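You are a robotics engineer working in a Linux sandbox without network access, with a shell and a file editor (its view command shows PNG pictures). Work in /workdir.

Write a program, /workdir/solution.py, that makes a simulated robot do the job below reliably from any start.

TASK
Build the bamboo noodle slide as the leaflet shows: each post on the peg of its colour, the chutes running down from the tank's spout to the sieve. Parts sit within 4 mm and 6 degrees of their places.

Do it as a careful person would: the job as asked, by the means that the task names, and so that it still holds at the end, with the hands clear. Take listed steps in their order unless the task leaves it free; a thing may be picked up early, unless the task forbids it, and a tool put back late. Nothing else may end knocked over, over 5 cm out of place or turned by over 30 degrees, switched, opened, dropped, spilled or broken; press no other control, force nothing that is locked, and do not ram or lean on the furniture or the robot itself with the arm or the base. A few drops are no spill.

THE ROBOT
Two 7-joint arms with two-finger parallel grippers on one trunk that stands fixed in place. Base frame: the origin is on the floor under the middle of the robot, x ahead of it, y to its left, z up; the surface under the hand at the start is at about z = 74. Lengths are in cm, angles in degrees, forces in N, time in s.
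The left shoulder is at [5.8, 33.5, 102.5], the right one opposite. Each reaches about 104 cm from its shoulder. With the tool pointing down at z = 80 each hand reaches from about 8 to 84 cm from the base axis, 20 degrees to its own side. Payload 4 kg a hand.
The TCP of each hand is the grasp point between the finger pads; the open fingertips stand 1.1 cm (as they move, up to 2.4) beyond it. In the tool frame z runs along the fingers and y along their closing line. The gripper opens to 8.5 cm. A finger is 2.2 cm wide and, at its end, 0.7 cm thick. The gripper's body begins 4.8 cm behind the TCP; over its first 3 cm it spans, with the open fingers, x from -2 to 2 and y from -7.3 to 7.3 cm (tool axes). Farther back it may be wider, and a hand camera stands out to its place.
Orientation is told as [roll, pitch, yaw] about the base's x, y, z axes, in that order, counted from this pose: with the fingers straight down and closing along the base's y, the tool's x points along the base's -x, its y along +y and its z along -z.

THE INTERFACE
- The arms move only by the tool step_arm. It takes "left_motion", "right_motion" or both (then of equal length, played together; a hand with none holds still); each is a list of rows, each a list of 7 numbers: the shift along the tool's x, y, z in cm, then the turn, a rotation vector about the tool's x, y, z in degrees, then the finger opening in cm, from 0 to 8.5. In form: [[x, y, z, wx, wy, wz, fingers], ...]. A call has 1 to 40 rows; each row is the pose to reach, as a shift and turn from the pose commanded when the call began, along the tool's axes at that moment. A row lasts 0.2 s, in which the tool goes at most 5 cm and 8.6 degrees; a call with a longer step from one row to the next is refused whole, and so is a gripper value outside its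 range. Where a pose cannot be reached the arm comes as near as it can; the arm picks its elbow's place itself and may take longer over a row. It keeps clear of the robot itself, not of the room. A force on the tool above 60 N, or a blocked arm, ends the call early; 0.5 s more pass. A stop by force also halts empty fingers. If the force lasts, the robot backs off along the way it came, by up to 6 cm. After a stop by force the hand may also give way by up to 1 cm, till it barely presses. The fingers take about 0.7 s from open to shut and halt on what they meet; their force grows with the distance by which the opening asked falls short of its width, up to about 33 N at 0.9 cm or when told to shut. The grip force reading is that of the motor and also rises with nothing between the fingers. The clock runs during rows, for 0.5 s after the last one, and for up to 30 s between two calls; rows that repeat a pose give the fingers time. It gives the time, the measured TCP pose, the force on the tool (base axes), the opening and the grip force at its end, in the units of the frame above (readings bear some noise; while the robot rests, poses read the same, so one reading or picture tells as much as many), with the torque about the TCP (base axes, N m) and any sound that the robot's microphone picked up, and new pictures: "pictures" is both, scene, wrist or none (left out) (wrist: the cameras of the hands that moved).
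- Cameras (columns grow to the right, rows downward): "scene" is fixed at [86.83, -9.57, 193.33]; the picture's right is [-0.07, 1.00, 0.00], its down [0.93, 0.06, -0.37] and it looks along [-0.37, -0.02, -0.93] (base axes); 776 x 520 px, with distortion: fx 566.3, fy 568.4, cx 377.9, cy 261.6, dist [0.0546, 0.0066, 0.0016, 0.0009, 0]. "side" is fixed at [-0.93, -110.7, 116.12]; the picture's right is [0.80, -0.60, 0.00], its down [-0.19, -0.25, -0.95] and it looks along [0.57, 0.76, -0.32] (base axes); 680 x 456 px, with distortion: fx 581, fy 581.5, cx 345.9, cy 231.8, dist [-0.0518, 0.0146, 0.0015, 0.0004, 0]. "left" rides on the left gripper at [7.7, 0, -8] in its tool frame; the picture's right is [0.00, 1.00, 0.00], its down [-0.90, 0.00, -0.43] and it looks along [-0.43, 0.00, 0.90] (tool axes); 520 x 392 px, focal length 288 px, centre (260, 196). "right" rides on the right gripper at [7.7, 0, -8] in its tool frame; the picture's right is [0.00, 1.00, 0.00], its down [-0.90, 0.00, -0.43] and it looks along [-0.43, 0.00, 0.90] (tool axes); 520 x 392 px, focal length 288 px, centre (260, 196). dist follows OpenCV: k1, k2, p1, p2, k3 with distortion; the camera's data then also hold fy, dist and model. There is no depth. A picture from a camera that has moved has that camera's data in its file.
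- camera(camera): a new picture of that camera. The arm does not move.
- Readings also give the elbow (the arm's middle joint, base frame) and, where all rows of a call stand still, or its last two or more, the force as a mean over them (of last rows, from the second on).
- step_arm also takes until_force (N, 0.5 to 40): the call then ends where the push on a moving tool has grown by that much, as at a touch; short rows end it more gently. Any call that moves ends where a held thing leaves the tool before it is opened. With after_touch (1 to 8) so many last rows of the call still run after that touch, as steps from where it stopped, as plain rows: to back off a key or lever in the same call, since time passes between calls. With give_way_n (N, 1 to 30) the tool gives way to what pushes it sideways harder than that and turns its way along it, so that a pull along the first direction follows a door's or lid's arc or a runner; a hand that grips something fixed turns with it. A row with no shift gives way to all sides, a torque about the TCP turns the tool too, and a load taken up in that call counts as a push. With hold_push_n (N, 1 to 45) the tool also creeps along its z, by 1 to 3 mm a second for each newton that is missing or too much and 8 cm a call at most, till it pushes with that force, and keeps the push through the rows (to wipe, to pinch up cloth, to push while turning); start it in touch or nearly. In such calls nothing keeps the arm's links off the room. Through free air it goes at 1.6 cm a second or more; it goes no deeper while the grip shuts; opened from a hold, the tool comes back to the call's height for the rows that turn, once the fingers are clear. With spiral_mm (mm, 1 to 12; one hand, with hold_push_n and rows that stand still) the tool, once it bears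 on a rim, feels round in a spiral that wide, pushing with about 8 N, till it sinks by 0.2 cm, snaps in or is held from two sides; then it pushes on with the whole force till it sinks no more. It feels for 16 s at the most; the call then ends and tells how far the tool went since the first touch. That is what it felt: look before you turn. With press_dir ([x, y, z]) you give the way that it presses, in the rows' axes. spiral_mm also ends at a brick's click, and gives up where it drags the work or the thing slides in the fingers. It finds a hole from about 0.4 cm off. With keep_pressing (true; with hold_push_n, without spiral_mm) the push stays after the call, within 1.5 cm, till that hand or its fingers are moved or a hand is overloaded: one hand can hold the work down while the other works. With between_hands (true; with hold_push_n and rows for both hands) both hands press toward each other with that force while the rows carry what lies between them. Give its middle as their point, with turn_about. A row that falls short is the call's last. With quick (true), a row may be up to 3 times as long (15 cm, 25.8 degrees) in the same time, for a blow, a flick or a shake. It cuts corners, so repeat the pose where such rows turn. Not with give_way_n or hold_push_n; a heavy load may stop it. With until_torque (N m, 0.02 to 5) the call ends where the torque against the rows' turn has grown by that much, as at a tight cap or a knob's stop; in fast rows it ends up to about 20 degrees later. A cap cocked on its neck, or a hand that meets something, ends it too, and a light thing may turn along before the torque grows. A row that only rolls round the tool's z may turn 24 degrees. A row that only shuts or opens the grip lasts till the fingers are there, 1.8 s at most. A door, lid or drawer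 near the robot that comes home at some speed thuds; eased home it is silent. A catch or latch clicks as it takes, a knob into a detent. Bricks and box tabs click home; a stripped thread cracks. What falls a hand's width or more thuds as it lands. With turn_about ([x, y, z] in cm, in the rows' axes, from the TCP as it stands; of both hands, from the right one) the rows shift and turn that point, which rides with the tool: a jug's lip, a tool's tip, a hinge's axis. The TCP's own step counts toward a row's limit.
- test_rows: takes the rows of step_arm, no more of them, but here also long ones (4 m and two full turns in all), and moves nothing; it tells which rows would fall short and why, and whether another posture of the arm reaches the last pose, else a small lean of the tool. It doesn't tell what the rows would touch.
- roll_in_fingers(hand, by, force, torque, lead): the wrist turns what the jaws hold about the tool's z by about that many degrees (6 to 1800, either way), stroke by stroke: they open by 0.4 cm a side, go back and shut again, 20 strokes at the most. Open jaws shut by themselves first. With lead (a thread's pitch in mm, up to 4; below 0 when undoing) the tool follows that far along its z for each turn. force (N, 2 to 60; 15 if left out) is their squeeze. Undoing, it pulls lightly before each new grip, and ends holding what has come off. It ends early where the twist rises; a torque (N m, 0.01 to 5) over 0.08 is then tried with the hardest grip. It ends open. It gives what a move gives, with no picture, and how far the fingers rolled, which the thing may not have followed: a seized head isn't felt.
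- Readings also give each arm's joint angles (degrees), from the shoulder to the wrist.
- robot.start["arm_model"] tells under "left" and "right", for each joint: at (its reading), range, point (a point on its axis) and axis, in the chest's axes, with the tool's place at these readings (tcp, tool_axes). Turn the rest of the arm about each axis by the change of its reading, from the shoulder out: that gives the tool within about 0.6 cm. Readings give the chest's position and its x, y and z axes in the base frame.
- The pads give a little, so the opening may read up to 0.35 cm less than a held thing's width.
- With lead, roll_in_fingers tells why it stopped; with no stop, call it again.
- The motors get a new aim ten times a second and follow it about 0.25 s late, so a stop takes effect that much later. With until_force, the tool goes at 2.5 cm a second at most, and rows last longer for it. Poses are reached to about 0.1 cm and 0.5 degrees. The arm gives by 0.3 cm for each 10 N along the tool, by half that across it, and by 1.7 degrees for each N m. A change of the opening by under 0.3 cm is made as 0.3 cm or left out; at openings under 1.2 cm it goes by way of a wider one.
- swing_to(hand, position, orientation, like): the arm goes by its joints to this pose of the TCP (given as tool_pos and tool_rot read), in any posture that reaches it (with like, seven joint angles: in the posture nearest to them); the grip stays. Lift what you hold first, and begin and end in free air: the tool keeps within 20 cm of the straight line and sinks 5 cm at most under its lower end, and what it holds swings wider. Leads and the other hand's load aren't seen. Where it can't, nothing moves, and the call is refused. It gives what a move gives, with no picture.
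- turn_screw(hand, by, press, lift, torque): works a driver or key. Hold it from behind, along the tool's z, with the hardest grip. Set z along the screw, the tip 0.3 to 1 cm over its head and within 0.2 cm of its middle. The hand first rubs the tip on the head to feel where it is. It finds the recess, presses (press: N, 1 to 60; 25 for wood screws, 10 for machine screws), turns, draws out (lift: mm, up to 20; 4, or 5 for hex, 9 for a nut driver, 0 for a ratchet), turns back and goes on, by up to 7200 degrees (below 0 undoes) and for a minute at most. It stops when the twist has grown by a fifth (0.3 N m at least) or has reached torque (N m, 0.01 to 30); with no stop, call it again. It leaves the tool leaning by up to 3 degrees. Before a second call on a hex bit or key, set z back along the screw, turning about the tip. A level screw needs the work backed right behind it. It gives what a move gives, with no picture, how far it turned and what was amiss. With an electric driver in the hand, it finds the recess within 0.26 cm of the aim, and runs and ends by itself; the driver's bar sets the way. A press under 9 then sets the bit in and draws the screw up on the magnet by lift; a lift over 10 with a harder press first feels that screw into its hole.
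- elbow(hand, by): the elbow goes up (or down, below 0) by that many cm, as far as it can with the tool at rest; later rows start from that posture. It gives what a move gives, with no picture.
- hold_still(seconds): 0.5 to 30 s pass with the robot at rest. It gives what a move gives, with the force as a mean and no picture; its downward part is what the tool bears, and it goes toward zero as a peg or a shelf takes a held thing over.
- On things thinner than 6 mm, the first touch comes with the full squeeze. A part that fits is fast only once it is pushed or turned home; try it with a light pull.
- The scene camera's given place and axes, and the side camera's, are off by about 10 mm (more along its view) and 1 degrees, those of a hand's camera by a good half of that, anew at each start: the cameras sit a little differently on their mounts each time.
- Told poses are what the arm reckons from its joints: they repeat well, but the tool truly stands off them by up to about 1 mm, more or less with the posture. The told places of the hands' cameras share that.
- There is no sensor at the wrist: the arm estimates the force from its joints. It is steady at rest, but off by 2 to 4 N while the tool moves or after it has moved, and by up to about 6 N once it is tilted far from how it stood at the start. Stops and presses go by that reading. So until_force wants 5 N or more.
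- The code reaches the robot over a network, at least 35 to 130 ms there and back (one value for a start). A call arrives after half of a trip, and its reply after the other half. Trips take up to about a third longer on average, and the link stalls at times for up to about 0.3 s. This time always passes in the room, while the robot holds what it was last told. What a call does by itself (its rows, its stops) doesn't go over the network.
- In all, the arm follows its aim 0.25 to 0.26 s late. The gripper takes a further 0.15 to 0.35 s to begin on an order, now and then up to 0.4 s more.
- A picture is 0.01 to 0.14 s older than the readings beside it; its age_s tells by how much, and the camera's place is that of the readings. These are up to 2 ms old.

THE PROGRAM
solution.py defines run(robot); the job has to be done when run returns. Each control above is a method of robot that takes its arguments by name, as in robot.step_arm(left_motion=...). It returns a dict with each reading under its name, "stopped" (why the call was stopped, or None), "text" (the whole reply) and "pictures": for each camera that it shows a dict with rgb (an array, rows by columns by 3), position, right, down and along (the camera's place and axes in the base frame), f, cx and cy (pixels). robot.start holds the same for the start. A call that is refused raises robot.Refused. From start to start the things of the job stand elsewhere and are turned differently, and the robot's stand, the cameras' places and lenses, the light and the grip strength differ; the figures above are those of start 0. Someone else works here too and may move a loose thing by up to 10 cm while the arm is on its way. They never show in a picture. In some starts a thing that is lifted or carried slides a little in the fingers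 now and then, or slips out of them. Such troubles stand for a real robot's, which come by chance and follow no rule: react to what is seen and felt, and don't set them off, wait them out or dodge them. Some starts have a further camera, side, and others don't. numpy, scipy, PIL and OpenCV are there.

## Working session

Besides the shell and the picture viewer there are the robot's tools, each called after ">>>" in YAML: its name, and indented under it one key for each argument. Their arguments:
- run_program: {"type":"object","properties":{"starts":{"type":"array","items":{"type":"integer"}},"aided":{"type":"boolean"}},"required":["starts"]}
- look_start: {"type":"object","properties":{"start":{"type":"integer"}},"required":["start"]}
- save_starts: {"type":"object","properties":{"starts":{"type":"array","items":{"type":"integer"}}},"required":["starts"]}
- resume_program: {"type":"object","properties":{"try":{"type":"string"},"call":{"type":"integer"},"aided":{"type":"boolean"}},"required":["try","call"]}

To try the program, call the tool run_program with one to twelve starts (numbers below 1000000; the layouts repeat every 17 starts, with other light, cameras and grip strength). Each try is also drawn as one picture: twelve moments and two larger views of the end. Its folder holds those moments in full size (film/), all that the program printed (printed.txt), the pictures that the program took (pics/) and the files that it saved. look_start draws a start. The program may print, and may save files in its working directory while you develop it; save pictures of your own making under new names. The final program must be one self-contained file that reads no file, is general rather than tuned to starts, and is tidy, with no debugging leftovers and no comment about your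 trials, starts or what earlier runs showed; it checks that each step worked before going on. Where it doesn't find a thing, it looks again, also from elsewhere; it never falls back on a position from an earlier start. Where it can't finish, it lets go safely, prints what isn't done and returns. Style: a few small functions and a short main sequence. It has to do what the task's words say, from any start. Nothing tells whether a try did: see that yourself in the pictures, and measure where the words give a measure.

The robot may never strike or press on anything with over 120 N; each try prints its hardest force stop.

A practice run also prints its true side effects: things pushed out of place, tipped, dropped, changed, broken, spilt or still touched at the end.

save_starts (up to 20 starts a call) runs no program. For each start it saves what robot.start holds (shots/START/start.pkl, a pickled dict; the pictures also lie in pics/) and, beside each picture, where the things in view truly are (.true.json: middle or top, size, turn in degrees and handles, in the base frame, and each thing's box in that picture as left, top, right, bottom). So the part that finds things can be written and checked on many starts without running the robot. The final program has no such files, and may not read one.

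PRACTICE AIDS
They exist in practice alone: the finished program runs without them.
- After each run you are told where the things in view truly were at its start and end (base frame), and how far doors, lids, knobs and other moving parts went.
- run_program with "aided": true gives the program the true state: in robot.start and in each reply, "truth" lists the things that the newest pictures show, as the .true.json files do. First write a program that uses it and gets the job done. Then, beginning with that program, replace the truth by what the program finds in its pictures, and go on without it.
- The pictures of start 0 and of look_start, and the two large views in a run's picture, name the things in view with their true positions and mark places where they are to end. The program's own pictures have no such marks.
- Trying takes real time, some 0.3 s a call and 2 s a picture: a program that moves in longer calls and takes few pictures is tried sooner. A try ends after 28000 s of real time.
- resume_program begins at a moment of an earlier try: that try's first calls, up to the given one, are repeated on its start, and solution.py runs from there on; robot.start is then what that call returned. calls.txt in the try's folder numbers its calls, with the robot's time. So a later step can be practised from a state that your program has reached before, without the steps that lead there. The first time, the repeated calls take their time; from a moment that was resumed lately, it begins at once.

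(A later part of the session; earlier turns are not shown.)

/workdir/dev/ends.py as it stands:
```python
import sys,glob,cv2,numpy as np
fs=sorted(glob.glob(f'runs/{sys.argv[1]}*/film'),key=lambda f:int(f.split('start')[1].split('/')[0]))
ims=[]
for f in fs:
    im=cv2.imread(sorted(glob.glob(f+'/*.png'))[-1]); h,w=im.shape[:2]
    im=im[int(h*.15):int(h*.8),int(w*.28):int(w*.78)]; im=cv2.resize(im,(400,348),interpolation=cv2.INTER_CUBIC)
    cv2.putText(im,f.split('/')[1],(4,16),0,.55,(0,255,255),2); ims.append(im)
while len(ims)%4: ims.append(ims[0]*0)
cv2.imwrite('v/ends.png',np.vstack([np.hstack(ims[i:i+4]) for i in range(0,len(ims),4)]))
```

>>> run_program:
  starts: [117,118,119,120,121,122,123,124,125,126,127,128]
  aided: false

```text
start 117: the program ran to its end; ended at 664 s after 276 calls; force stops 0; side effects: none; picture: runs/055_start117/film.png
truly, at the start (base frame, cm): noodle slide base middle [52.4, -29.0, 75.7], turned -91.0 degrees; red-banded bamboo post middle [56.0, -7.0, 77.3], turned -90.0 degrees; red-banded bamboo post middle [65.9, 19.2, 76.5], turned -83.0 degrees; yellow-banded bamboo post middle [56.0, -0.8, 79.2], turned -90.0 degrees; yellow-banded bamboo post middle [39.2, 12.9, 79.2], turned -33.0 degrees; blue-banded bamboo post middle [56.0, 5.4, 81.1], turned -90.0 degrees; blue-banded bamboo post middle [62.8, 5.4, 81.1], turned -90.0 degrees; white-banded bamboo post middle [56.0, 11.6, 82.8], turned -90.0 degrees; white-banded bamboo post middle [62.8, 11.6, 82.8], turned -90.0 degrees; bamboo chute middle [49.6, -59.6, 77.2], turned 90.0 degrees; bamboo chute middle [40.6, -79.1, 76.4], turned -170.0 degrees; bamboo chute middle [62.0, -54.7, 77.2], turned 137.0 degrees; bamboo water tank middle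 [47.4, 9.3, 78.8], turned -90.0 degrees; cane spout middle [69.7, 10.5, 74.6], turned -68.0 degrees; tank lid middle [51.5, 20.2, 75.3], turned -111.0 degrees; striped dipping cup middle [48.0, -6.8, 77.1], turned -141.0 degrees
truly, at the end (base frame, cm): noodle slide base middle [52.4, -29.0, 75.7], turned -91.0 degrees; red-banded bamboo post middle [43.3, -37.9, 78.1], turned -90.0 degrees; red-banded bamboo post middle [43.3, -27.0, 78.1], turned -129.0 degrees; yellow-banded bamboo post middle [58.7, -39.5, 80.0], turned -91.0 degrees; yellow-banded bamboo post middle [47.7, -39.4, 80.0], turned -34.0 degrees; blue-banded bamboo post middle [60.6, -24.0, 81.9], turned -106.0 degrees; blue-banded bamboo post middle [60.6, -35.0, 81.9], turned 134.0 degrees; white-banded bamboo post middle [63.3, -16.9, 83.6], turned -105.0 degrees; white-banded bamboo post middle [58.1, -16.8, 83.6], turned -91.0 degrees; bamboo chute middle [60.6, -29.5, 89.6], turned -90.0 degrees; bamboo chute middle [43.3, -32.5, 82.0], turned 90.0 degrees; bamboo chute middle [53.3, -39.5, 85.8], turned 179.0 degrees; bamboo water tank middle [60.7, -17.7, 94.6], turned -90.0 degrees; cane spout middle [60.8, -22.4, 93.9], turned -89.0 degrees; tank lid middle [60.7, -17.0, 99.2], turned -112.0 degrees; striped dipping cup middle [53.1, -25.2, 77.9], turned -141.0 degrees
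The slide is built.

start 118: the program ran to its end; ended at 700 s after 296 calls; force stops 0; side effects: none; picture: runs/055_start118/film.png
truly, at the start (base frame, cm): noodle slide base middle [47.7, -25.0, 75.7], turned -89.0 degrees; red-banded bamboo post middle [51.0, -2.0, 77.3], turned -90.0 degrees; red-banded bamboo post middle [73.9, 9.4, 76.5], turned 60.0 degrees; yellow-banded bamboo post middle [51.0, 4.2, 79.2], turned -90.0 degrees; yellow-banded bamboo post middle [58.1, 6.0, 79.2], turned 22.0 degrees; blue-banded bamboo post middle [51.0, 10.4, 81.1], turned -90.0 degrees; blue-banded bamboo post middle [57.8, 10.4, 81.1], turned -90.0 degrees; white-banded bamboo post middle [51.0, 16.6, 82.8], turned -90.0 degrees; white-banded bamboo post middle [57.8, 16.6, 82.8], turned -90.0 degrees; bamboo chute middle [47.1, -55.4, 77.2], turned 94.0 degrees; bamboo chute middle [54.1, -60.8, 77.2], turned -89.0 degrees; bamboo chute middle [60.7, -54.5, 77.2], turned -86.0 degrees; bamboo water tank middle [31.7, 23.3, 78.4], turned 10.0 degrees; cane spout middle [33.6, 10.1, 75.4], turned -178.0 degrees; tank lid middle [44.7, 27.9, 75.3], turned 166.0 degrees; striped dipping cup middle [43.2, 6.7, 77.1], turned -90.0 degrees
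truly, at the end (base frame, cm): noodle slide base middle [47.7, -25.0, 75.7], turned -89.0 degrees; red-banded bamboo post middle [38.6, -23.3, 78.1], turned -89.0 degrees; red-banded bamboo post middle [38.7, -34.3, 78.1], turned 16.0 degrees; yellow-banded bamboo post middle [54.3, -35.4, 80.0], turned -89.0 degrees; yellow-banded bamboo post middle [43.3, -35.6, 80.0], turned 38.0 degrees; blue-banded bamboo post middle [55.8, -19.9, 81.9], turned -89.0 degrees; blue-banded bamboo post middle [56.0, -30.9, 81.9], turned 136.0 degrees; white-banded bamboo post middle [53.1, -12.8, 83.6], turned -104.0 degrees; white-banded bamboo post middle [58.3, -12.7, 83.6], turned -89.0 degrees; bamboo chute middle [38.6, -28.8, 82.0], turned 91.0 degrees; bamboo chute middle [48.8, -35.5, 85.8], turned -179.0 degrees; bamboo chute middle [56.0, -25.4, 89.6], turned -89.0 degrees; bamboo water tank middle [55.7, -13.5, 94.6], turned -89.0 degrees; cane spout middle [55.8, -18.2, 93.9], turned -89.0 degrees; tank lid middle [55.7, -12.7, 99.2], turned -163.0 degrees; striped dipping cup middle [47.4, -29.0, 77.9], turned -44.0 degrees
Trying again: things have moved.
The slide is built.

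start 119: the program ran to its end; ended at 712 s after 293 calls; force stops 0; side effects: none; picture: runs/055_start119/film.png
truly, at the start (base frame, cm): noodle slide base middle [48.6, -19.3, 75.7], turned -91.0 degrees; red-banded bamboo post middle [51.0, 3.0, 77.3], turned -90.0 degrees; red-banded bamboo post middle [37.2, 14.3, 77.3], turned -138.0 degrees; yellow-banded bamboo post middle [51.0, 9.2, 79.2], turned -90.0 degrees; yellow-banded bamboo post middle [61.6, 36.2, 78.4], turned -4.0 degrees; blue-banded bamboo post middle [51.0, 15.4, 81.1], turned -90.0 degrees; blue-banded bamboo post middle [57.8, 15.4, 81.1], turned -90.0 degrees; white-banded bamboo post middle [51.0, 21.6, 82.8], turned -90.0 degrees; white-banded bamboo post middle [57.8, 21.6, 82.8], turned -90.0 degrees; bamboo chute middle [44.6, -49.6, 77.2], turned 90.0 degrees; bamboo chute middle [51.4, -49.6, 77.2], turned 90.0 degrees; bamboo chute middle [73.7, -59.7, 76.4], turned -121.0 degrees; bamboo water tank middle [35.6, 24.9, 78.5], turned -142.0 degrees; cane spout middle [54.3, 5.4, 75.4], turned -91.0 degrees; tank lid middle [49.2, 30.4, 75.3], turned -135.0 degrees; striped dipping cup middle [43.2, 11.7, 77.1], turned -90.0 degrees
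truly, at the end (base frame, cm): noodle slide base middle [48.6, -19.3, 75.7], turned -91.0 degrees; red-banded bamboo post middle [39.5, -17.2, 78.1], turned -76.0 degrees; red-banded bamboo post middle [39.3, -28.2, 78.1], turned 161.0 degrees; yellow-banded bamboo post middle [54.7, -29.9, 80.0], turned -91.0 degrees; yellow-banded bamboo post middle [43.8, -29.7, 80.0], turned -50.0 degrees; blue-banded bamboo post middle [56.9, -14.5, 81.9], turned -91.0 degrees; blue-banded bamboo post middle [56.6, -25.5, 81.9], turned 134.0 degrees; white-banded bamboo post middle [54.4, -7.2, 83.6], turned -91.0 degrees; white-banded bamboo post middle [59.6, -7.4, 83.6], turned -61.0 degrees; bamboo chute middle [39.4, -22.7, 82.0], turned 89.0 degrees; bamboo chute middle [49.3, -29.8, 85.8], turned 179.0 degrees; bamboo chute middle [56.8, -19.9, 89.6], turned -91.0 degrees; bamboo water tank middle [57.0, -8.1, 94.6], turned -92.0 degrees; cane spout middle [56.8, -12.8, 93.9], turned 89.0 degrees; tank lid middle [57.1, -7.3, 99.2], turned 148.0 degrees; striped dipping cup middle [49.3, -15.5, 77.9], turned -90.0 degrees
Trying again: things have moved.
The slide is built.

start 120: the program ran to its end; ended at 735 s after 308 calls; force stops 0; side effects: none; picture: runs/055_start120/film.png
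truly, at the start (base frame, cm): noodle slide base middle [50.6, -24.8, 75.7], turned -89.0 degrees; red-banded bamboo post middle [51.0, -2.0, 77.3], turned -90.0 degrees; red-banded bamboo post middle [55.5, -4.5, 77.3], turned 112.0 degrees; yellow-banded bamboo post middle [51.0, 4.2, 79.2], turned -90.0 degrees; yellow-banded bamboo post middle [28.3, 11.3, 78.4], turned 20.0 degrees; blue-banded bamboo post middle [51.0, 10.4, 81.1], turned -90.0 degrees; blue-banded bamboo post middle [57.8, 10.4, 81.1], turned -90.0 degrees; white-banded bamboo post middle [51.0, 16.6, 82.8], turned -90.0 degrees; white-banded bamboo post middle [57.8, 16.6, 82.8], turned -90.0 degrees; bamboo chute middle [47.2, -54.1, 77.2], turned 90.0 degrees; bamboo chute middle [54.0, -54.1, 77.2], turned 90.0 degrees; bamboo chute middle [60.8, -54.1, 77.2], turned -90.0 degrees; bamboo water tank middle [60.2, 26.8, 78.0], turned 53.0 degrees; cane spout middle [26.7, 16.7, 74.6], turned 113.0 degrees; tank lid middle [35.2, 6.7, 76.1], turned -90.0 degrees; striped dipping cup middle [45.5, 9.0, 77.1], turned -179.0 degrees
truly, at the end (base frame, cm): noodle slide base middle [50.6, -24.8, 75.7], turned -89.0 degrees; red-banded bamboo post middle [41.5, -23.0, 78.1], turned -88.0 degrees; red-banded bamboo post middle [41.6, -34.0, 78.1], turned 99.0 degrees; yellow-banded bamboo post middle [57.1, -35.2, 80.0], turned -89.0 degrees; yellow-banded bamboo post middle [46.2, -35.3, 80.0], turned 20.0 degrees; blue-banded bamboo post middle [58.8, -19.7, 81.9], turned -89.0 degrees; blue-banded bamboo post middle [58.9, -30.7, 81.9], turned 136.0 degrees; white-banded bamboo post middle [56.0, -12.5, 83.6], turned -104.0 degrees; white-banded bamboo post middle [61.2, -12.5, 83.6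], turned -89.0 degrees; bamboo chute middle [41.5, -28.5, 82.0], turned 91.0 degrees; bamboo chute middle [58.9, -25.2, 89.6], turned -89.0 degrees; bamboo chute middle [51.6, -35.3, 85.8], turned -179.0 degrees; bamboo water tank middle [58.6, -13.3, 94.6], turned -89.0 degrees; cane spout middle [58.7, -18.0, 93.9], turned 91.0 degrees; tank lid middle [58.6, -12.5, 99.2], turned -82.0 degrees; striped dipping cup middle [50.3, -28.8, 77.9], turned 137.0 degrees
Trying again: things have moved.
Trying again: the right hand was stopped on its way.
The slide is built.

start 121: the program ran to its end; ended at 824 s after 331 calls; force stops 0; side effects: none; picture: runs/055_start121/film.png
truly, at the start (base frame, cm): noodle slide base middle [41.9, -8.5, 75.7], turned -90.0 degrees; red-banded bamboo post middle [46.0, 13.0, 77.3], turned -90.0 degrees; red-banded bamboo post middle [65.2, 33.0, 76.5], turned 56.0 degrees; yellow-banded bamboo post middle [46.0, 19.2, 79.2], turned -90.0 degrees; yellow-banded bamboo post middle [23.9, 23.3, 78.4], turned 105.0 degrees; blue-banded bamboo post middle [46.0, 25.4, 81.1], turned -90.0 degrees; blue-banded bamboo post middle [52.8, 25.4, 81.1], turned -90.0 degrees; white-banded bamboo post middle [46.0, 31.6, 82.8], turned -90.0 degrees; white-banded bamboo post middle [52.8, 31.6, 82.8], turned -90.0 degrees; bamboo chute middle [42.3, -40.5, 77.2], turned 83.0 degrees; bamboo chute middle [49.0, -41.3, 77.2], turned 83.0 degrees; bamboo chute middle [63.1, -46.5, 75.7], turned 72.0 degrees; bamboo water tank middle [44.1, 40.6, 78.0], turned -121.0 degrees; cane spout middle [50.1, 12.3, 75.4], turned 107.0 degrees; tank lid middle [32.0, 41.9, 75.3], turned -159.0 degrees; striped dipping cup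 middle [38.8, 19.4, 77.1], turned 11.0 degrees
truly, at the end (base frame, cm): noodle slide base middle [41.9, -8.5, 75.7], turned -90.0 degrees; red-banded bamboo post middle [32.8, -6.6, 78.1], turned -105.0 degrees; red-banded bamboo post middle [32.8, -17.6, 78.1], turned 58.0 degrees; yellow-banded bamboo post middle [48.3, -19.0, 80.0], turned -89.0 degrees; yellow-banded bamboo post middle [37.3, -19.0, 80.0], turned 105.0 degrees; blue-banded bamboo post middle [50.1, -14.4, 81.9], turned 106.0 degrees; blue-banded bamboo post middle [50.1, -3.4, 81.9], turned -90.0 degrees; white-banded bamboo post middle [47.5, 3.7, 83.6], turned -89.0 degrees; white-banded bamboo post middle [52.6, 3.8, 83.6], turned -89.0 degrees; bamboo chute middle [42.8, -19.0, 85.8], turned -180.0 degrees; bamboo chute middle [32.8, -12.0, 82.0], turned 90.0 degrees; bamboo chute middle [50.1, -8.9, 89.6], turned -90.0 degrees; bamboo water tank middle [50.0, 2.9, 94.6], turned -89.0 degrees; cane spout middle [50.1, -1.9, 93.9], turned -88.0 degrees; tank lid middle [50.1, 3.7, 99.2], turned -129.0 degrees; striped dipping cup middle [41.5, -12.5, 77.9], turned 56.0 degrees
Trying again: the left hand was stopped on its way.
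The slide is built.

start 122: the program ran to its end; ended at 710 s after 304 calls; force stops 0; side effects: none; picture: runs/055_start122/film.png
truly, at the start (base frame, cm): noodle slide base middle [49.2, -23.6, 75.7], turned -90.0 degrees; red-banded bamboo post middle [51.0, -2.0, 77.3], turned -90.0 degrees; red-banded bamboo post middle [33.5, 0.4, 77.3], turned -140.0 degrees; yellow-banded bamboo post middle [51.0, 4.2, 79.2], turned -90.0 degrees; yellow-banded bamboo post middle [63.7, 23.0, 78.4], turned -44.0 degrees; blue-banded bamboo post middle [51.0, 10.4, 81.1], turned -90.0 degrees; blue-banded bamboo post middle [57.8, 10.4, 81.1], turned -90.0 degrees; white-banded bamboo post middle [51.0, 16.6, 82.8], turned -90.0 degrees; white-banded bamboo post middle [57.8, 16.6, 82.8], turned -90.0 degrees; bamboo chute middle [45.9, -54.2, 77.2], turned 89.0 degrees; bamboo chute middle [52.6, -54.3, 77.2], turned 89.0 degrees; bamboo chute middle [59.4, -54.5, 77.2], turned -91.0 degrees; bamboo water tank middle [40.5, 29.1, 78.0], turned 58.0 degrees; cane spout middle [44.2, 14.5, 75.4], turned 33.0 degrees; tank lid middle [35.2, 6.7, 76.1], turned -90.0 degrees; striped dipping cup middle [43.2, 6.7, 77.1], turned -90.0 degrees
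truly, at the end (base frame, cm): noodle slide base middle [49.2, -23.6, 75.7], turned -90.0 degrees; red-banded bamboo post middle [40.1, -21.7, 78.1], turned -90.0 degrees; red-banded bamboo post middle [40.1, -32.7, 78.1], turned -50.0 degrees; yellow-banded bamboo post middle [55.6, -34.1, 80.0], turned -74.0 degrees; yellow-banded bamboo post middle [44.6, -34.0, 80.0], turned -14.0 degrees; blue-banded bamboo post middle [57.4, -18.6, 81.9], turned -90.0 degrees; blue-banded bamboo post middle [57.4, -29.6, 81.9], turned 75.0 degrees; white-banded bamboo post middle [54.8, -11.4, 83.6], turned -105.0 degrees; white-banded bamboo post middle [60.0, -11.4, 83.6], turned -90.0 degrees; bamboo chute middle [40.1, -27.2, 82.0], turned 90.0 degrees; bamboo chute middle [57.4, -24.1, 89.6], turned -90.0 degrees; bamboo chute middle [50.1, -34.0, 85.8], turned 180.0 degrees; bamboo water tank middle [57.4, -12.2, 94.6], turned -90.0 degrees; cane spout middle [57.4, -16.9, 93.9], turned -89.0 degrees; tank lid middle [57.4, -11.5, 99.2], turned -90.0 degrees; striped dipping cup middle [48.8, -27.6, 77.9], turned -45.0 degrees
Trying again: the tub does not sit in its place.
Trying again: things have moved.
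The slide is built.

start 123: the program ran to its end; ended at 703 s after 294 calls; force stops 0; side effects: none; picture: runs/055_start123/film.png
truly, at the start (base frame, cm): noodle slide base middle [43.6, -9.3, 75.7], turned -87.0 degrees; red-banded bamboo post middle [47.6, 11.9, 77.3], turned 151.0 degrees; red-banded bamboo post middle [35.3, 33.6, 77.3], turned 88.0 degrees; yellow-banded bamboo post middle [51.0, 19.2, 79.2], turned -90.0 degrees; yellow-banded bamboo post middle [32.6, 14.9, 79.2], turned -164.0 degrees; blue-banded bamboo post middle [51.0, 25.4, 81.1], turned -90.0 degrees; blue-banded bamboo post middle [57.8, 25.4, 81.1], turned -90.0 degrees; white-banded bamboo post middle [51.0, 31.6, 82.8], turned -90.0 degrees; white-banded bamboo post middle [57.8, 31.6, 82.8], turned -90.0 degrees; bamboo chute middle [47.3, -41.1, 77.2], turned 87.0 degrees; bamboo chute middle [54.1, -41.4, 77.2], turned 87.0 degrees; bamboo chute middle [60.9, -41.7, 77.2], turned -93.0 degrees; bamboo water tank middle [45.1, 39.8, 78.0], turned 5.0 degrees; cane spout middle [64.1, 34.1, 74.6], turned 153.0 degrees; tank lid middle [29.0, 29.1, 75.7], turned 1.0 degrees; striped dipping cup middle [43.2, 21.7, 77.1], turned -90.0 degrees
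truly, at the end (base frame, cm): noodle slide base middle [43.6, -9.3, 75.7], turned -87.0 degrees; red-banded bamboo post middle [35.0, -18.8, 78.1], turned 140.0 degrees; red-banded bamboo post middle [34.5, -7.8, 78.1], turned -29.0 degrees; yellow-banded bamboo post middle [39.5, -19.9, 80.0], turned -131.0 degrees; yellow-banded bamboo post middle [50.5, -19.4, 80.0], turned -162.0 degrees; blue-banded bamboo post middle [52.2, -14.9, 81.9], turned 138.0 degrees; blue-banded bamboo post middle [51.6, -3.9, 81.9], turned -87.0 degrees; white-banded bamboo post middle [48.7, 3.2, 83.6], turned -88.0 degrees; white-banded bamboo post middle [53.8, 3.4, 83.6], turned -87.0 degrees; bamboo chute middle [34.8, -13.2, 82.0], turned 93.0 degrees; bamboo chute middle [45.1, -19.7, 85.8], turned -177.0 degrees; bamboo chute middle [51.9, -9.4, 89.6], turned -87.0 degrees; bamboo water tank middle [51.3, 2.5, 94.6], turned -88.0 degrees; cane spout middle [51.4, -2.2, 93.9], turned 92.0 degrees; tank lid middle [51.2, 3.3, 99.2], turned -71.0 degrees; striped dipping cup middle [44.1, -5.4, 77.9], turned -132.0 degrees
The slide is built.

start 124: the program ran to its end; ended at 1019 s after 403 calls; force stops 0; side effects: none; picture: runs/055_start124/film.png
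truly, at the start (base frame, cm): noodle slide base middle [49.2, -23.3, 75.7], turned -90.0 degrees; red-banded bamboo post middle [45.5, -2.3, 77.3], turned 47.0 degrees; red-banded bamboo post middle [56.7, 1.4, 77.3], turned 12.0 degrees; yellow-banded bamboo post middle [44.5, 12.4, 79.2], turned 74.0 degrees; yellow-banded bamboo post middle [62.5, 28.0, 78.4], turned -22.0 degrees; blue-banded bamboo post middle [51.0, 10.4, 81.1], turned -90.0 degrees; blue-banded bamboo post middle [57.8, 10.4, 81.1], turned -90.0 degrees; white-banded bamboo post middle [51.0, 16.6, 82.8], turned -90.0 degrees; white-banded bamboo post middle [57.8, 16.6, 82.8], turned -90.0 degrees; bamboo chute middle [45.0, -55.8, 77.2], turned 91.0 degrees; bamboo chute middle [51.8, -55.8, 77.2], turned 91.0 degrees; bamboo chute middle [59.7, -54.1, 77.2], turned 92.0 degrees; bamboo water tank middle [44.2, 25.3, 78.0], turned -25.0 degrees; cane spout middle [54.5, 17.7, 75.4], turned -91.0 degrees; tank lid middle [30.4, 1.7, 76.0], turned 107.0 degrees; striped dipping cup middle [43.2, 6.7, 77.1], turned -90.0 degrees
truly, at the end (base frame, cm): noodle slide base middle [49.1, -23.3, 75.7], turned -90.0 degrees; red-banded bamboo post middle [40.0, -32.4, 78.1], turned 42.0 degrees; red-banded bamboo post middle [40.0, -21.4, 78.1], turned -3.0 degrees; yellow-banded bamboo post middle [55.5, -33.8, 80.0], turned 77.0 degrees; yellow-banded bamboo post middle [44.5, -33.8, 80.0], turned -7.0 degrees; blue-banded bamboo post middle [57.3, -18.3, 81.9], turned -90.0 degrees; blue-banded bamboo post middle [57.3, -29.3, 81.9], turned 75.0 degrees; white-banded bamboo post middle [54.7, -11.1, 83.6], turned -96.0 degrees; white-banded bamboo post middle [60.0, -11.1, 83.6], turned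 -89.0 degrees; bamboo chute middle [49.9, -33.8, 85.8], turned 180.0 degrees; bamboo chute middle [57.3, -23.8, 89.6], turned -90.0 degrees; bamboo chute middle [40.0, -26.9, 82.0], turned 90.0 degrees; bamboo water tank middle [57.4, -11.9, 94.6], turned -90.0 degrees; cane spout middle [57.4, -16.6, 93.9], turned 92.0 degrees; tank lid middle [57.4, -11.1, 99.2], turned -124.0 degrees; striped dipping cup middle [49.8, -19.5, 77.9], turned -60.0 degrees
Trying again: the red post is not where it was.
Trying again: the right hand was stopped on its way.
Trying again: the right hand was stopped on its way.
The slide is built.

start 125: the program ran to its end; ended at 764 s after 307 calls; force stops 0; side effects: none; picture: runs/055_start125/film.png
truly, at the start (base frame, cm): noodle slide base middle [46.6, -23.3, 75.7], turned -90.0 degrees; red-banded bamboo post middle [47.5, -2.7, 77.3], turned 106.0 degrees; red-banded bamboo post middle [33.0, 22.4, 75.2], turned -3.0 degrees; yellow-banded bamboo post middle [51.0, 4.2, 79.2], turned -90.0 degrees; yellow-banded bamboo post middle [74.9, 17.2, 78.4], turned -128.0 degrees; blue-banded bamboo post middle [51.0, 10.4, 81.1], turned -90.0 degrees; blue-banded bamboo post middle [57.8, 10.4, 81.1], turned -90.0 degrees; white-banded bamboo post middle [51.0, 16.6, 82.8], turned -90.0 degrees; white-banded bamboo post middle [57.8, 16.6, 82.8], turned -90.0 degrees; bamboo chute middle [46.9, -55.0, 77.2], turned 92.0 degrees; bamboo chute middle [53.7, -54.8, 77.2], turned 92.0 degrees; bamboo chute middle [60.5, -54.6, 77.2], turned -88.0 degrees; bamboo water tank middle [39.5, 21.9, 78.5], turned -3.0 degrees; cane spout middle [63.5, 23.6, 74.6], turned 13.0 degrees; tank lid middle [55.0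, 25.7, 75.3], turned 148.0 degrees; striped dipping cup middle [40.7, 2.6, 77.1], turned 171.0 degrees
truly, at the end (base frame, cm): noodle slide base middle [46.6, -23.3, 75.7], turned -90.0 degrees; red-banded bamboo post middle [37.5, -32.4, 78.1], turned 120.0 degrees; red-banded bamboo post middle [37.5, -21.4, 78.1], turned 76.0 degrees; yellow-banded bamboo post middle [53.0, -33.8, 80.0], turned -90.0 degrees; yellow-banded bamboo post middle [42.0, -33.8, 80.0], turned 171.0 degrees; blue-banded bamboo post middle [54.8, -18.3, 81.9], turned -90.0 degrees; blue-banded bamboo post middle [54.8, -29.4, 81.9], turned 135.0 degrees; white-banded bamboo post middle [52.2, -11.2, 83.6], turned -90.0 degrees; white-banded bamboo post middle [57.4, -11.2, 83.6], turned -90.0 degrees; bamboo chute middle [37.5, -27.0, 82.0], turned 90.0 degrees; bamboo chute middle [47.5, -33.8, 85.8], turned -180.0 degrees; bamboo chute middle [54.8, -23.9, 89.6], turned -90.0 degrees; bamboo water tank middle [54.9, -12.0, 94.6], turned -90.0 degrees; cane spout middle [54.9, -16.7, 93.9], turned -89.0 degrees; tank lid middle [54.9, -11.3, 99.2], turned 89.0 degrees; striped dipping cup middle [47.3, -19.6, 77.9], turned 171.0 degrees
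The slide is built.

start 126: the program ran to its end; ended at 784 s after 322 calls; force stops 0; side effects: none; picture: runs/055_start126/film.png
truly, at the start (base frame, cm): noodle slide base middle [43.0, -8.8, 75.7], turned -91.0 degrees; red-banded bamboo post middle [46.0, 13.0, 77.3], turned -90.0 degrees; red-banded bamboo post middle [35.5, 39.2, 76.5], turned -126.0 degrees; yellow-banded bamboo post middle [46.0, 19.2, 79.2], turned -90.0 degrees; yellow-banded bamboo post middle [61.1, 32.3, 78.4], turned 105.0 degrees; blue-banded bamboo post middle [46.0, 25.4, 81.1], turned -90.0 degrees; blue-banded bamboo post middle [52.8, 25.4, 81.1], turned -90.0 degrees; white-banded bamboo post middle [46.0, 31.6, 82.8], turned -90.0 degrees; white-banded bamboo post middle [52.8, 31.6, 82.8], turned -90.0 degrees; bamboo chute middle [41.1, -40.9, 77.2], turned 90.0 degrees; bamboo chute middle [47.9, -40.8, 77.2], turned 90.0 degrees; bamboo chute middle [54.7, -40.8, 77.2], turned -90.0 degrees; bamboo water tank middle [44.1, 40.7, 78.0], turned 2.0 degrees; cane spout middle [37.1, 31.6, 75.4], turned 150.0 degrees; tank lid middle [30.2, 21.7, 76.1], turned -90.0 degrees; striped dipping cup middle [38.2, 21.7, 77.1], turned -90.0 degrees
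truly, at the end (base frame, cm): noodle slide base middle [43.0, -8.8, 75.7], turned -91.0 degrees; red-banded bamboo post middle [33.9, -6.7, 78.1], turned -91.0 degrees; red-banded bamboo post middle [33.6, -17.7, 78.1], turned -143.0 degrees; yellow-banded bamboo post middle [49.1, -19.5, 80.0], turned -91.0 degrees; yellow-banded bamboo post middle [38.2, -19.2, 80.0], turned 103.0 degrees; blue-banded bamboo post middle [51.1, -15.0, 81.9], turned 103.0 degrees; blue-banded bamboo post middle [51.3, -4.0, 81.9], turned -91.0 degrees; white-banded bamboo post middle [48.9, 3.2, 83.6], turned -91.0 degrees; white-banded bamboo post middle [54.1, 3.1, 83.6], turned -91.0 degrees; bamboo chute middle [51.2, -9.5, 89.6], turned -92.0 degrees; bamboo chute middle [43.7, -19.3, 85.8], turned 179.0 degrees; bamboo chute middle [33.8, -12.2, 82.0], turned 88.0 degrees; bamboo water tank middle [51.5, 2.4, 94.6], turned -91.0 degrees; cane spout middle [51.4, -2.4, 93.9], turned 89.0 degrees; tank lid middle [51.6, 3.2, 99.2], turned -91.0 degrees; striped dipping cup middle [43.8, -5.1, 77.9], turned -91.0 degrees
Trying again: the right hand was stopped on its way.
Trying again: things have moved.
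The slide is built.

start 127: the program ran to its end; ended at 761 s after 323 calls; force stops 0; side effects: none; picture: runs/055_start127/film.png
truly, at the start (base frame, cm): noodle slide base middle [47.4, -24.4, 75.7], turned -88.0 degrees; red-banded bamboo post middle [42.7, -2.1, 77.3], turned -3.0 degrees; red-banded bamboo post middle [77.6, 22.2, 76.5], turned 128.0 degrees; yellow-banded bamboo post middle [51.0, 4.2, 79.2], turned -90.0 degrees; yellow-banded bamboo post middle [37.2, -2.7, 79.2], turned -15.0 degrees; blue-banded bamboo post middle [51.0, 10.4, 81.1], turned -90.0 degrees; blue-banded bamboo post middle [57.8, 10.4, 81.1], turned -90.0 degrees; white-banded bamboo post middle [51.0, 16.6, 82.8], turned -90.0 degrees; white-banded bamboo post middle [57.8, 16.6, 82.8], turned -90.0 degrees; bamboo chute middle [46.5, -55.7, 77.2], turned 84.0 degrees; bamboo chute middle [53.2, -56.4, 77.2], turned 84.0 degrees; bamboo chute middle [60.1, -64.2, 77.2], turned 89.0 degrees; bamboo water tank middle [42.4, 14.3, 78.8], turned -90.0 degrees; cane spout middle [56.5, 0.8, 75.4], turned -21.0 degrees; tank lid middle [30.3, -1.4, 76.0], turned -83.0 degrees; striped dipping cup middle [43.2, 6.7, 77.1], turned -90.0 degrees
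truly, at the end (base frame, cm): noodle slide base middle [47.4, -24.4, 75.7], turned -88.0 degrees; red-banded bamboo post middle [38.2, -22.7, 78.1], turned -92.0 degrees; red-banded bamboo post middle [38.6, -33.7, 78.1], turned 86.0 degrees; yellow-banded bamboo post middle [54.1, -34.6, 80.0], turned -74.0 degrees; yellow-banded bamboo post middle [43.1, -35.0, 80.0], turned -13.0 degrees; blue-banded bamboo post middle [55.4, -19.1, 81.9], turned -88.0 degrees; blue-banded bamboo post middle [55.8, -30.1, 81.9], turned 137.0 degrees; white-banded bamboo post middle [52.6, -12.0, 83.6], turned -88.0 degrees; white-banded bamboo post middle [57.8, -11.9, 83.6], turned -88.0 degrees; bamboo chute middle [55.6, -24.6, 89.6], turned -89.0 degrees; bamboo chute middle [48.6, -34.8, 85.8], turned -178.0 degrees; bamboo chute middle [38.4, -28.2, 82.0], turned 92.0 degrees; bamboo water tank middle [55.3, -12.7, 94.6], turned -89.0 degrees; cane spout middle [55.4, -17.5, 93.9], turned 91.0 degrees; tank lid middle [55.3, -12.0, 99.2], turned -155.0 degrees; striped dipping cup middle [47.1, -28.4, 77.9], turned 122.0 degrees
Trying again: the tub does not sit in its place.
Trying again: the tub does not sit in its place.
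The slide is built.

start 128: the program ran to its end; ended at 952 s after 406 calls; force stops 0; side effects: none; picture: runs/055_start128/film.png
truly, at the start (base frame, cm): noodle slide base middle [47.0, -24.0, 75.7], turned -90.0 degrees; red-banded bamboo post middle [50.9, -2.4, 77.3], turned -90.0 degrees; red-banded bamboo post middle [56.0, 2.7, 77.3], turned -59.0 degrees; yellow-banded bamboo post middle [50.9, 3.8, 79.2], turned -90.0 degrees; yellow-banded bamboo post middle [63.5, -17.2, 78.4], turned 164.0 degrees; blue-banded bamboo post middle [50.9, 10.0, 81.1], turned -90.0 degrees; blue-banded bamboo post middle [57.7, 10.1, 81.1], turned -90.0 degrees; white-banded bamboo post middle [50.8, 16.2, 82.8], turned -90.0 degrees; white-banded bamboo post middle [57.6, 16.3, 82.8], turned -90.0 degrees; bamboo chute middle [46.0, -56.2, 77.2], turned 99.0 degrees; bamboo chute middle [52.7, -55.1, 77.2], turned 99.0 degrees; bamboo chute middle [59.4, -54.0, 77.2], turned -81.0 degrees; bamboo water tank middle [42.2, 13.9, 78.8], turned -90.0 degrees; cane spout middle [30.2, -17.7, 74.6], turned -125.0 degrees; tank lid middle [33.3, -2.0, 76.1], turned -38.0 degrees; striped dipping cup middle [43.5, -1.5, 77.1], turned -106.0 degrees
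truly, at the end (base frame, cm): noodle slide base middle [47.0, -24.0, 75.7], turned -90.0 degrees; red-banded bamboo post middle [37.9, -33.1, 78.1], turned -45.0 degrees; red-banded bamboo post middle [37.9, -22.1, 78.1], turned -104.0 degrees; yellow-banded bamboo post middle [53.4, -34.5, 80.0], turned -90.0 degrees; yellow-banded bamboo post middle [42.5, -34.5, 80.0], turned 164.0 degrees; blue-banded bamboo post middle [55.2, -19.0, 81.9], turned -90.0 degrees; blue-banded bamboo post middle [55.3, -30.0, 81.9], turned 75.0 degrees; white-banded bamboo post middle [52.6, -11.8, 83.6], turned -90.0 degrees; white-banded bamboo post middle [57.8, -11.8, 83.6], turned -91.0 degrees; bamboo chute middle [37.9, -27.6, 82.0], turned 90.0 degrees; bamboo chute middle [55.2, -24.5, 89.6], turned -90.0 degrees; bamboo chute middle [48.0, -34.5, 85.8], turned -180.0 degrees; bamboo water tank middle [55.2, -12.6, 94.6], turned -90.0 degrees; cane spout middle [55.2, -17.3, 93.9], turned 90.0 degrees; tank lid middle [55.2, -11.8, 99.2], turned -49.0 degrees; striped dipping cup middle [47.6, -20.1, 77.9], turned -105.0 degrees
Trying again: the spout does not sit in its place.
Trying again: the spout is not in the fingers as it should be.
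Trying again: things have moved.
Trying again: things have moved.
The slide is built.
```

```bash
cd /workdir && python dev/ends.py 055; cat dev/ms.py | head -30; ls runs/055_start128; grep -n "left the tool" runs/055_*/calls.txt | cut -c1-200 | head -20; tail -125 runs/055_start128/calls.txt | head -5 | cut -c1-300
```

```text
"""miss counts by part"""
import re,glob,sys,collections
C=collections.defaultdict(list)
for f in sum((glob.glob(f'runs/{p}*/log.txt') for p in sys.argv[1:]),[]):
    k=None
    for l in open(f):
        if '] plan ' in l: k=[l.split()[3],0]
        if k and 'MISS' in l: k[1]+=1
        if k and '] placed' in l: C[int(k[0])].append(k[1]);k=None
for k in sorted(C): print(k,len(C[k]),[x for x in C[k] if x])
calls.txt
film
film.png
pics
printed.txt
solution.py
282 681.0 s camera
283 687.2 s step_arm
284 687.4 s camera
285 696.1 s step_arm
286 697.2 s step_arm
```

View /workdir/v/ends.png

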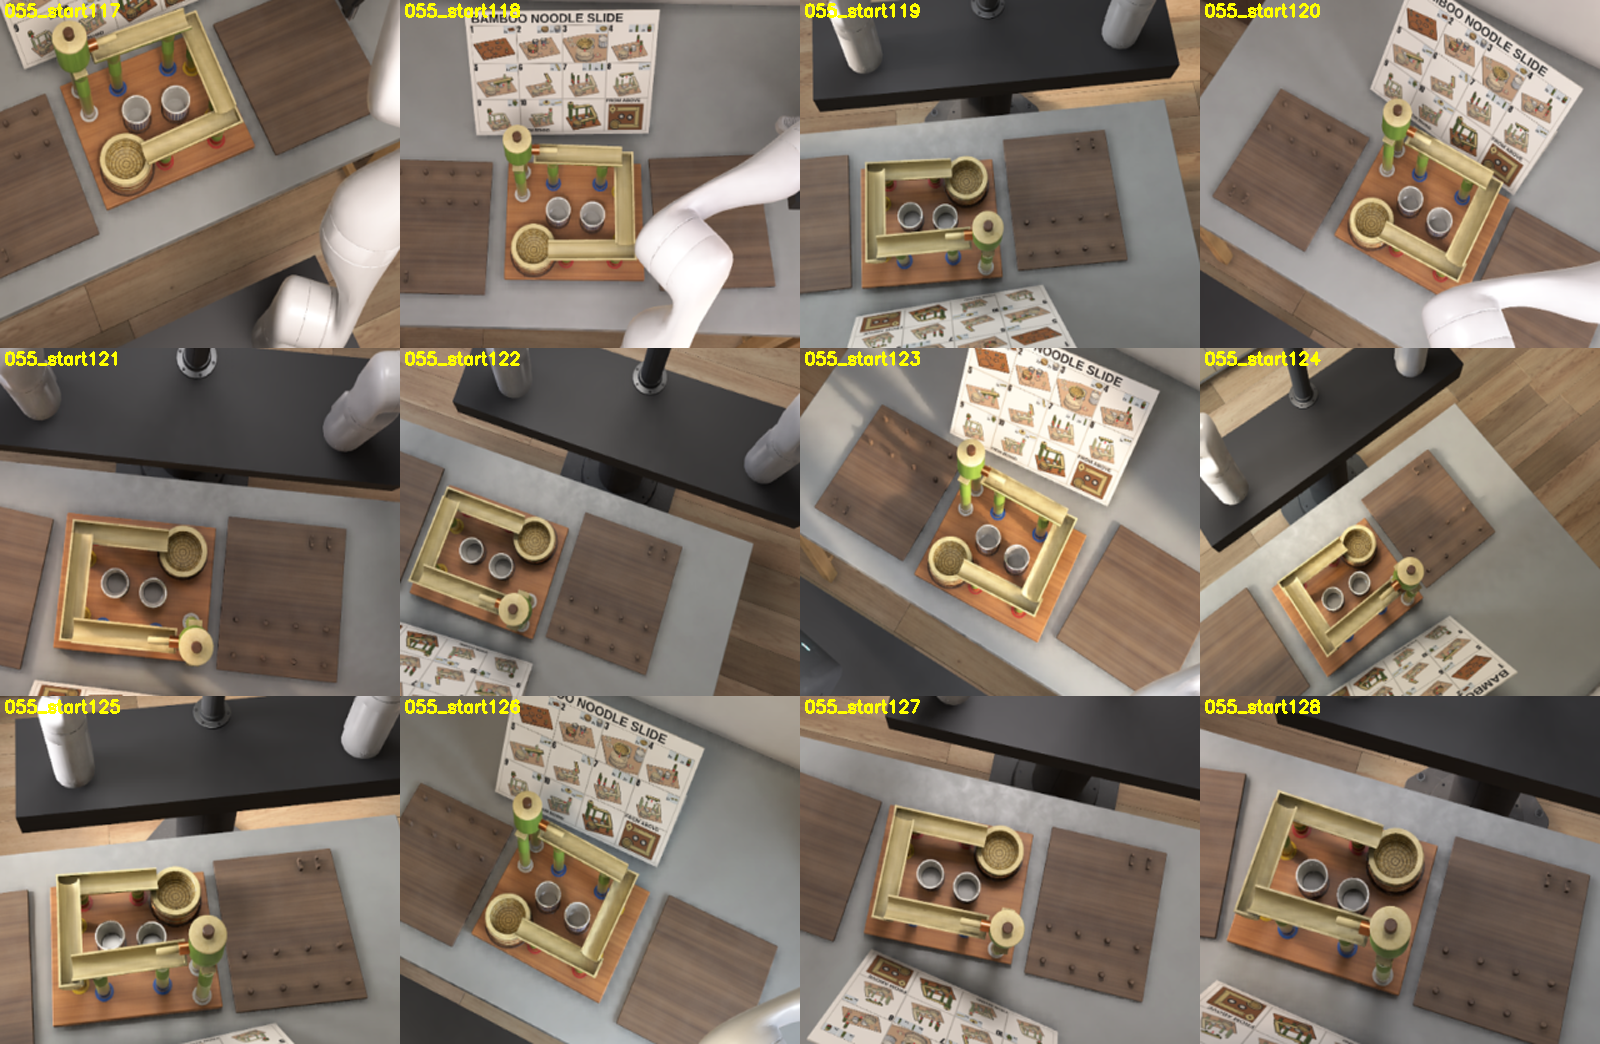

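```bash
cd /workdir && ls runs/055_start128/pics | wc -l; ls runs/055_start128/pics | grep png | tail -62 | tr '\n' ' '; echo; sed -n '295,375p' runs/055_start128/calls.txt | awk '{printf "%s:%s:%s ", $1,$2,substr($4,1,3)}'; cat mont.py | head -30
```

```text
260
269_right.png 272_right.png 277_right.png 282_right.png 284_right.png 290_right.png 295_right.png 298_left.png 304_left.png 307_left.png 310_left.png 313_left.png 315_left.png 317_left.png 320_left.png 324_left.png 326_left.png 329_left.png 332_right.png 339_right.png 342_right.png 344_right.png 346_right.png 348_right.png 351_right.png 353_right.png 356_right.png 358_right.png 360_right.png 362_right.png 364_right.png 366_right.png 368_right.png 370_right.png 372_right.png 375_left.png 377_left.png 380_left.png 382_left.png 384_left.png 386_left.png 389_right.png 391_right.png 394_right.png 397_right.png 399_right.png 405_right.png 410_right.png 412_right.png 414_right.png 416_right.png 423_right.png 428_right.png 430_right.png 435_right.png 438_right.png 440_right.png 445_right.png 447_right.png 449_right.png 451_right.png 453_right.png 
295:718.0:ste 296:718.2:cam 297:722.4:ste 298:725.4:ste 299:725.5:cam 300:728.8:ste 301:728.9:cam 302:732.9:ste 303:733.0:cam 304:737.0:ste 305:737.1:cam 306:739.3:ste 307:742.2:ste 308:742.3:cam 309:745.7:ste 310:745.8:cam 311:750.3:ste 312:750.4:cam 313:754.4:ste 314:754.5:cam 315:759.2:ste 316:759.3:cam 317:761.7:ste 318:761.8:cam 319:764.7:ste 320:764.8:cam 321:767.0:ste 322:767.1:cam 323:773.2:ste 324:773.3:cam 325:776.1:ste 326:776.2:cam 327:778.9:ste 328:779.0:cam 329:782.9:ste 330:786.7:ste 331:786.8:cam 332:789.3:ste 333:789.4:cam 334:791.8:ste 335:791.9:cam 336:798.0:ste 337:798.1:cam 338:800.5:ste 339:800.6:cam 340:803.0:ste 341:803.2:cam 342:811.6:ste 343:814.8:ste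 344:814.9:cam 345:818.6:ste 346:818.7:cam 347:824.7:ste 348:826.4:elb 349:826.5:cam 350:834.5:ste 351:834.6:cam 352:840.6:ste 353:840.8:cam 354:843.5:ste 355:844.9:ste 356:846.7:ste 357:848.3:ste 358:855.0:ste 359:855.1:cam 360:856.4:ste 361:858.2:ste 362:859.5:ste 363:861.2:ste 364:861.4:cam 365:870.1:ste 366:870.2:cam 367:872.8:ste 368:872.9:cam 369:875.8:ste 370:875.9:cam 371:878.6:ste 372:880.0:ste 373:881.8:ste 374:883.4:ste 375:885.4:ste import sys,cv2,numpy as np
def mont(ims,out,cols=2,scale=1.5,labels=None):
    ims=[cv2.resize(i,None,fx=scale,fy=scale,interpolation=cv2.INTER_CUBIC) for i in ims]
    H=max(i.shape[0] for i in ims);W=max(i.shape[1] for i in ims)
    ims=[cv2.copyMakeBorder(i,0,H-i.shape[0],0,W-i.shape[1],0) for i in ims]
    if labels:
        for i,l in zip(ims,labels): cv2.putText(i,str(l),(5,18),0,0.6,(0,255,255),2)
    while len(ims)%cols: ims.append(np.zeros_like(ims[0]))
    cv2.imwrite(out,np.vstack([np.hstack(ims[k:k+cols]) for k in range(0,len(ims),cols)]))
if __name__=='__main__':
    out,cols,scale=sys.argv[1],int(sys.argv[2]),float(sys.argv[3])
    mont([cv2.imread(f) for f in sys.argv[4:]],out,cols,scale,[f.split('/')[-1] for f in sys.argv[4:]])
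```

```bash
cd /workdir && P=runs/055_start128/pics; python mont.py v/a.png 4 0.95 $P/{295_right,298_left,304_left,307_left,310_left,313_left,315_left,317_left,320_left,324_left,326_left,329_left,332_right,339_right,342_right,344_right}.png
```

```text
(no output)
```

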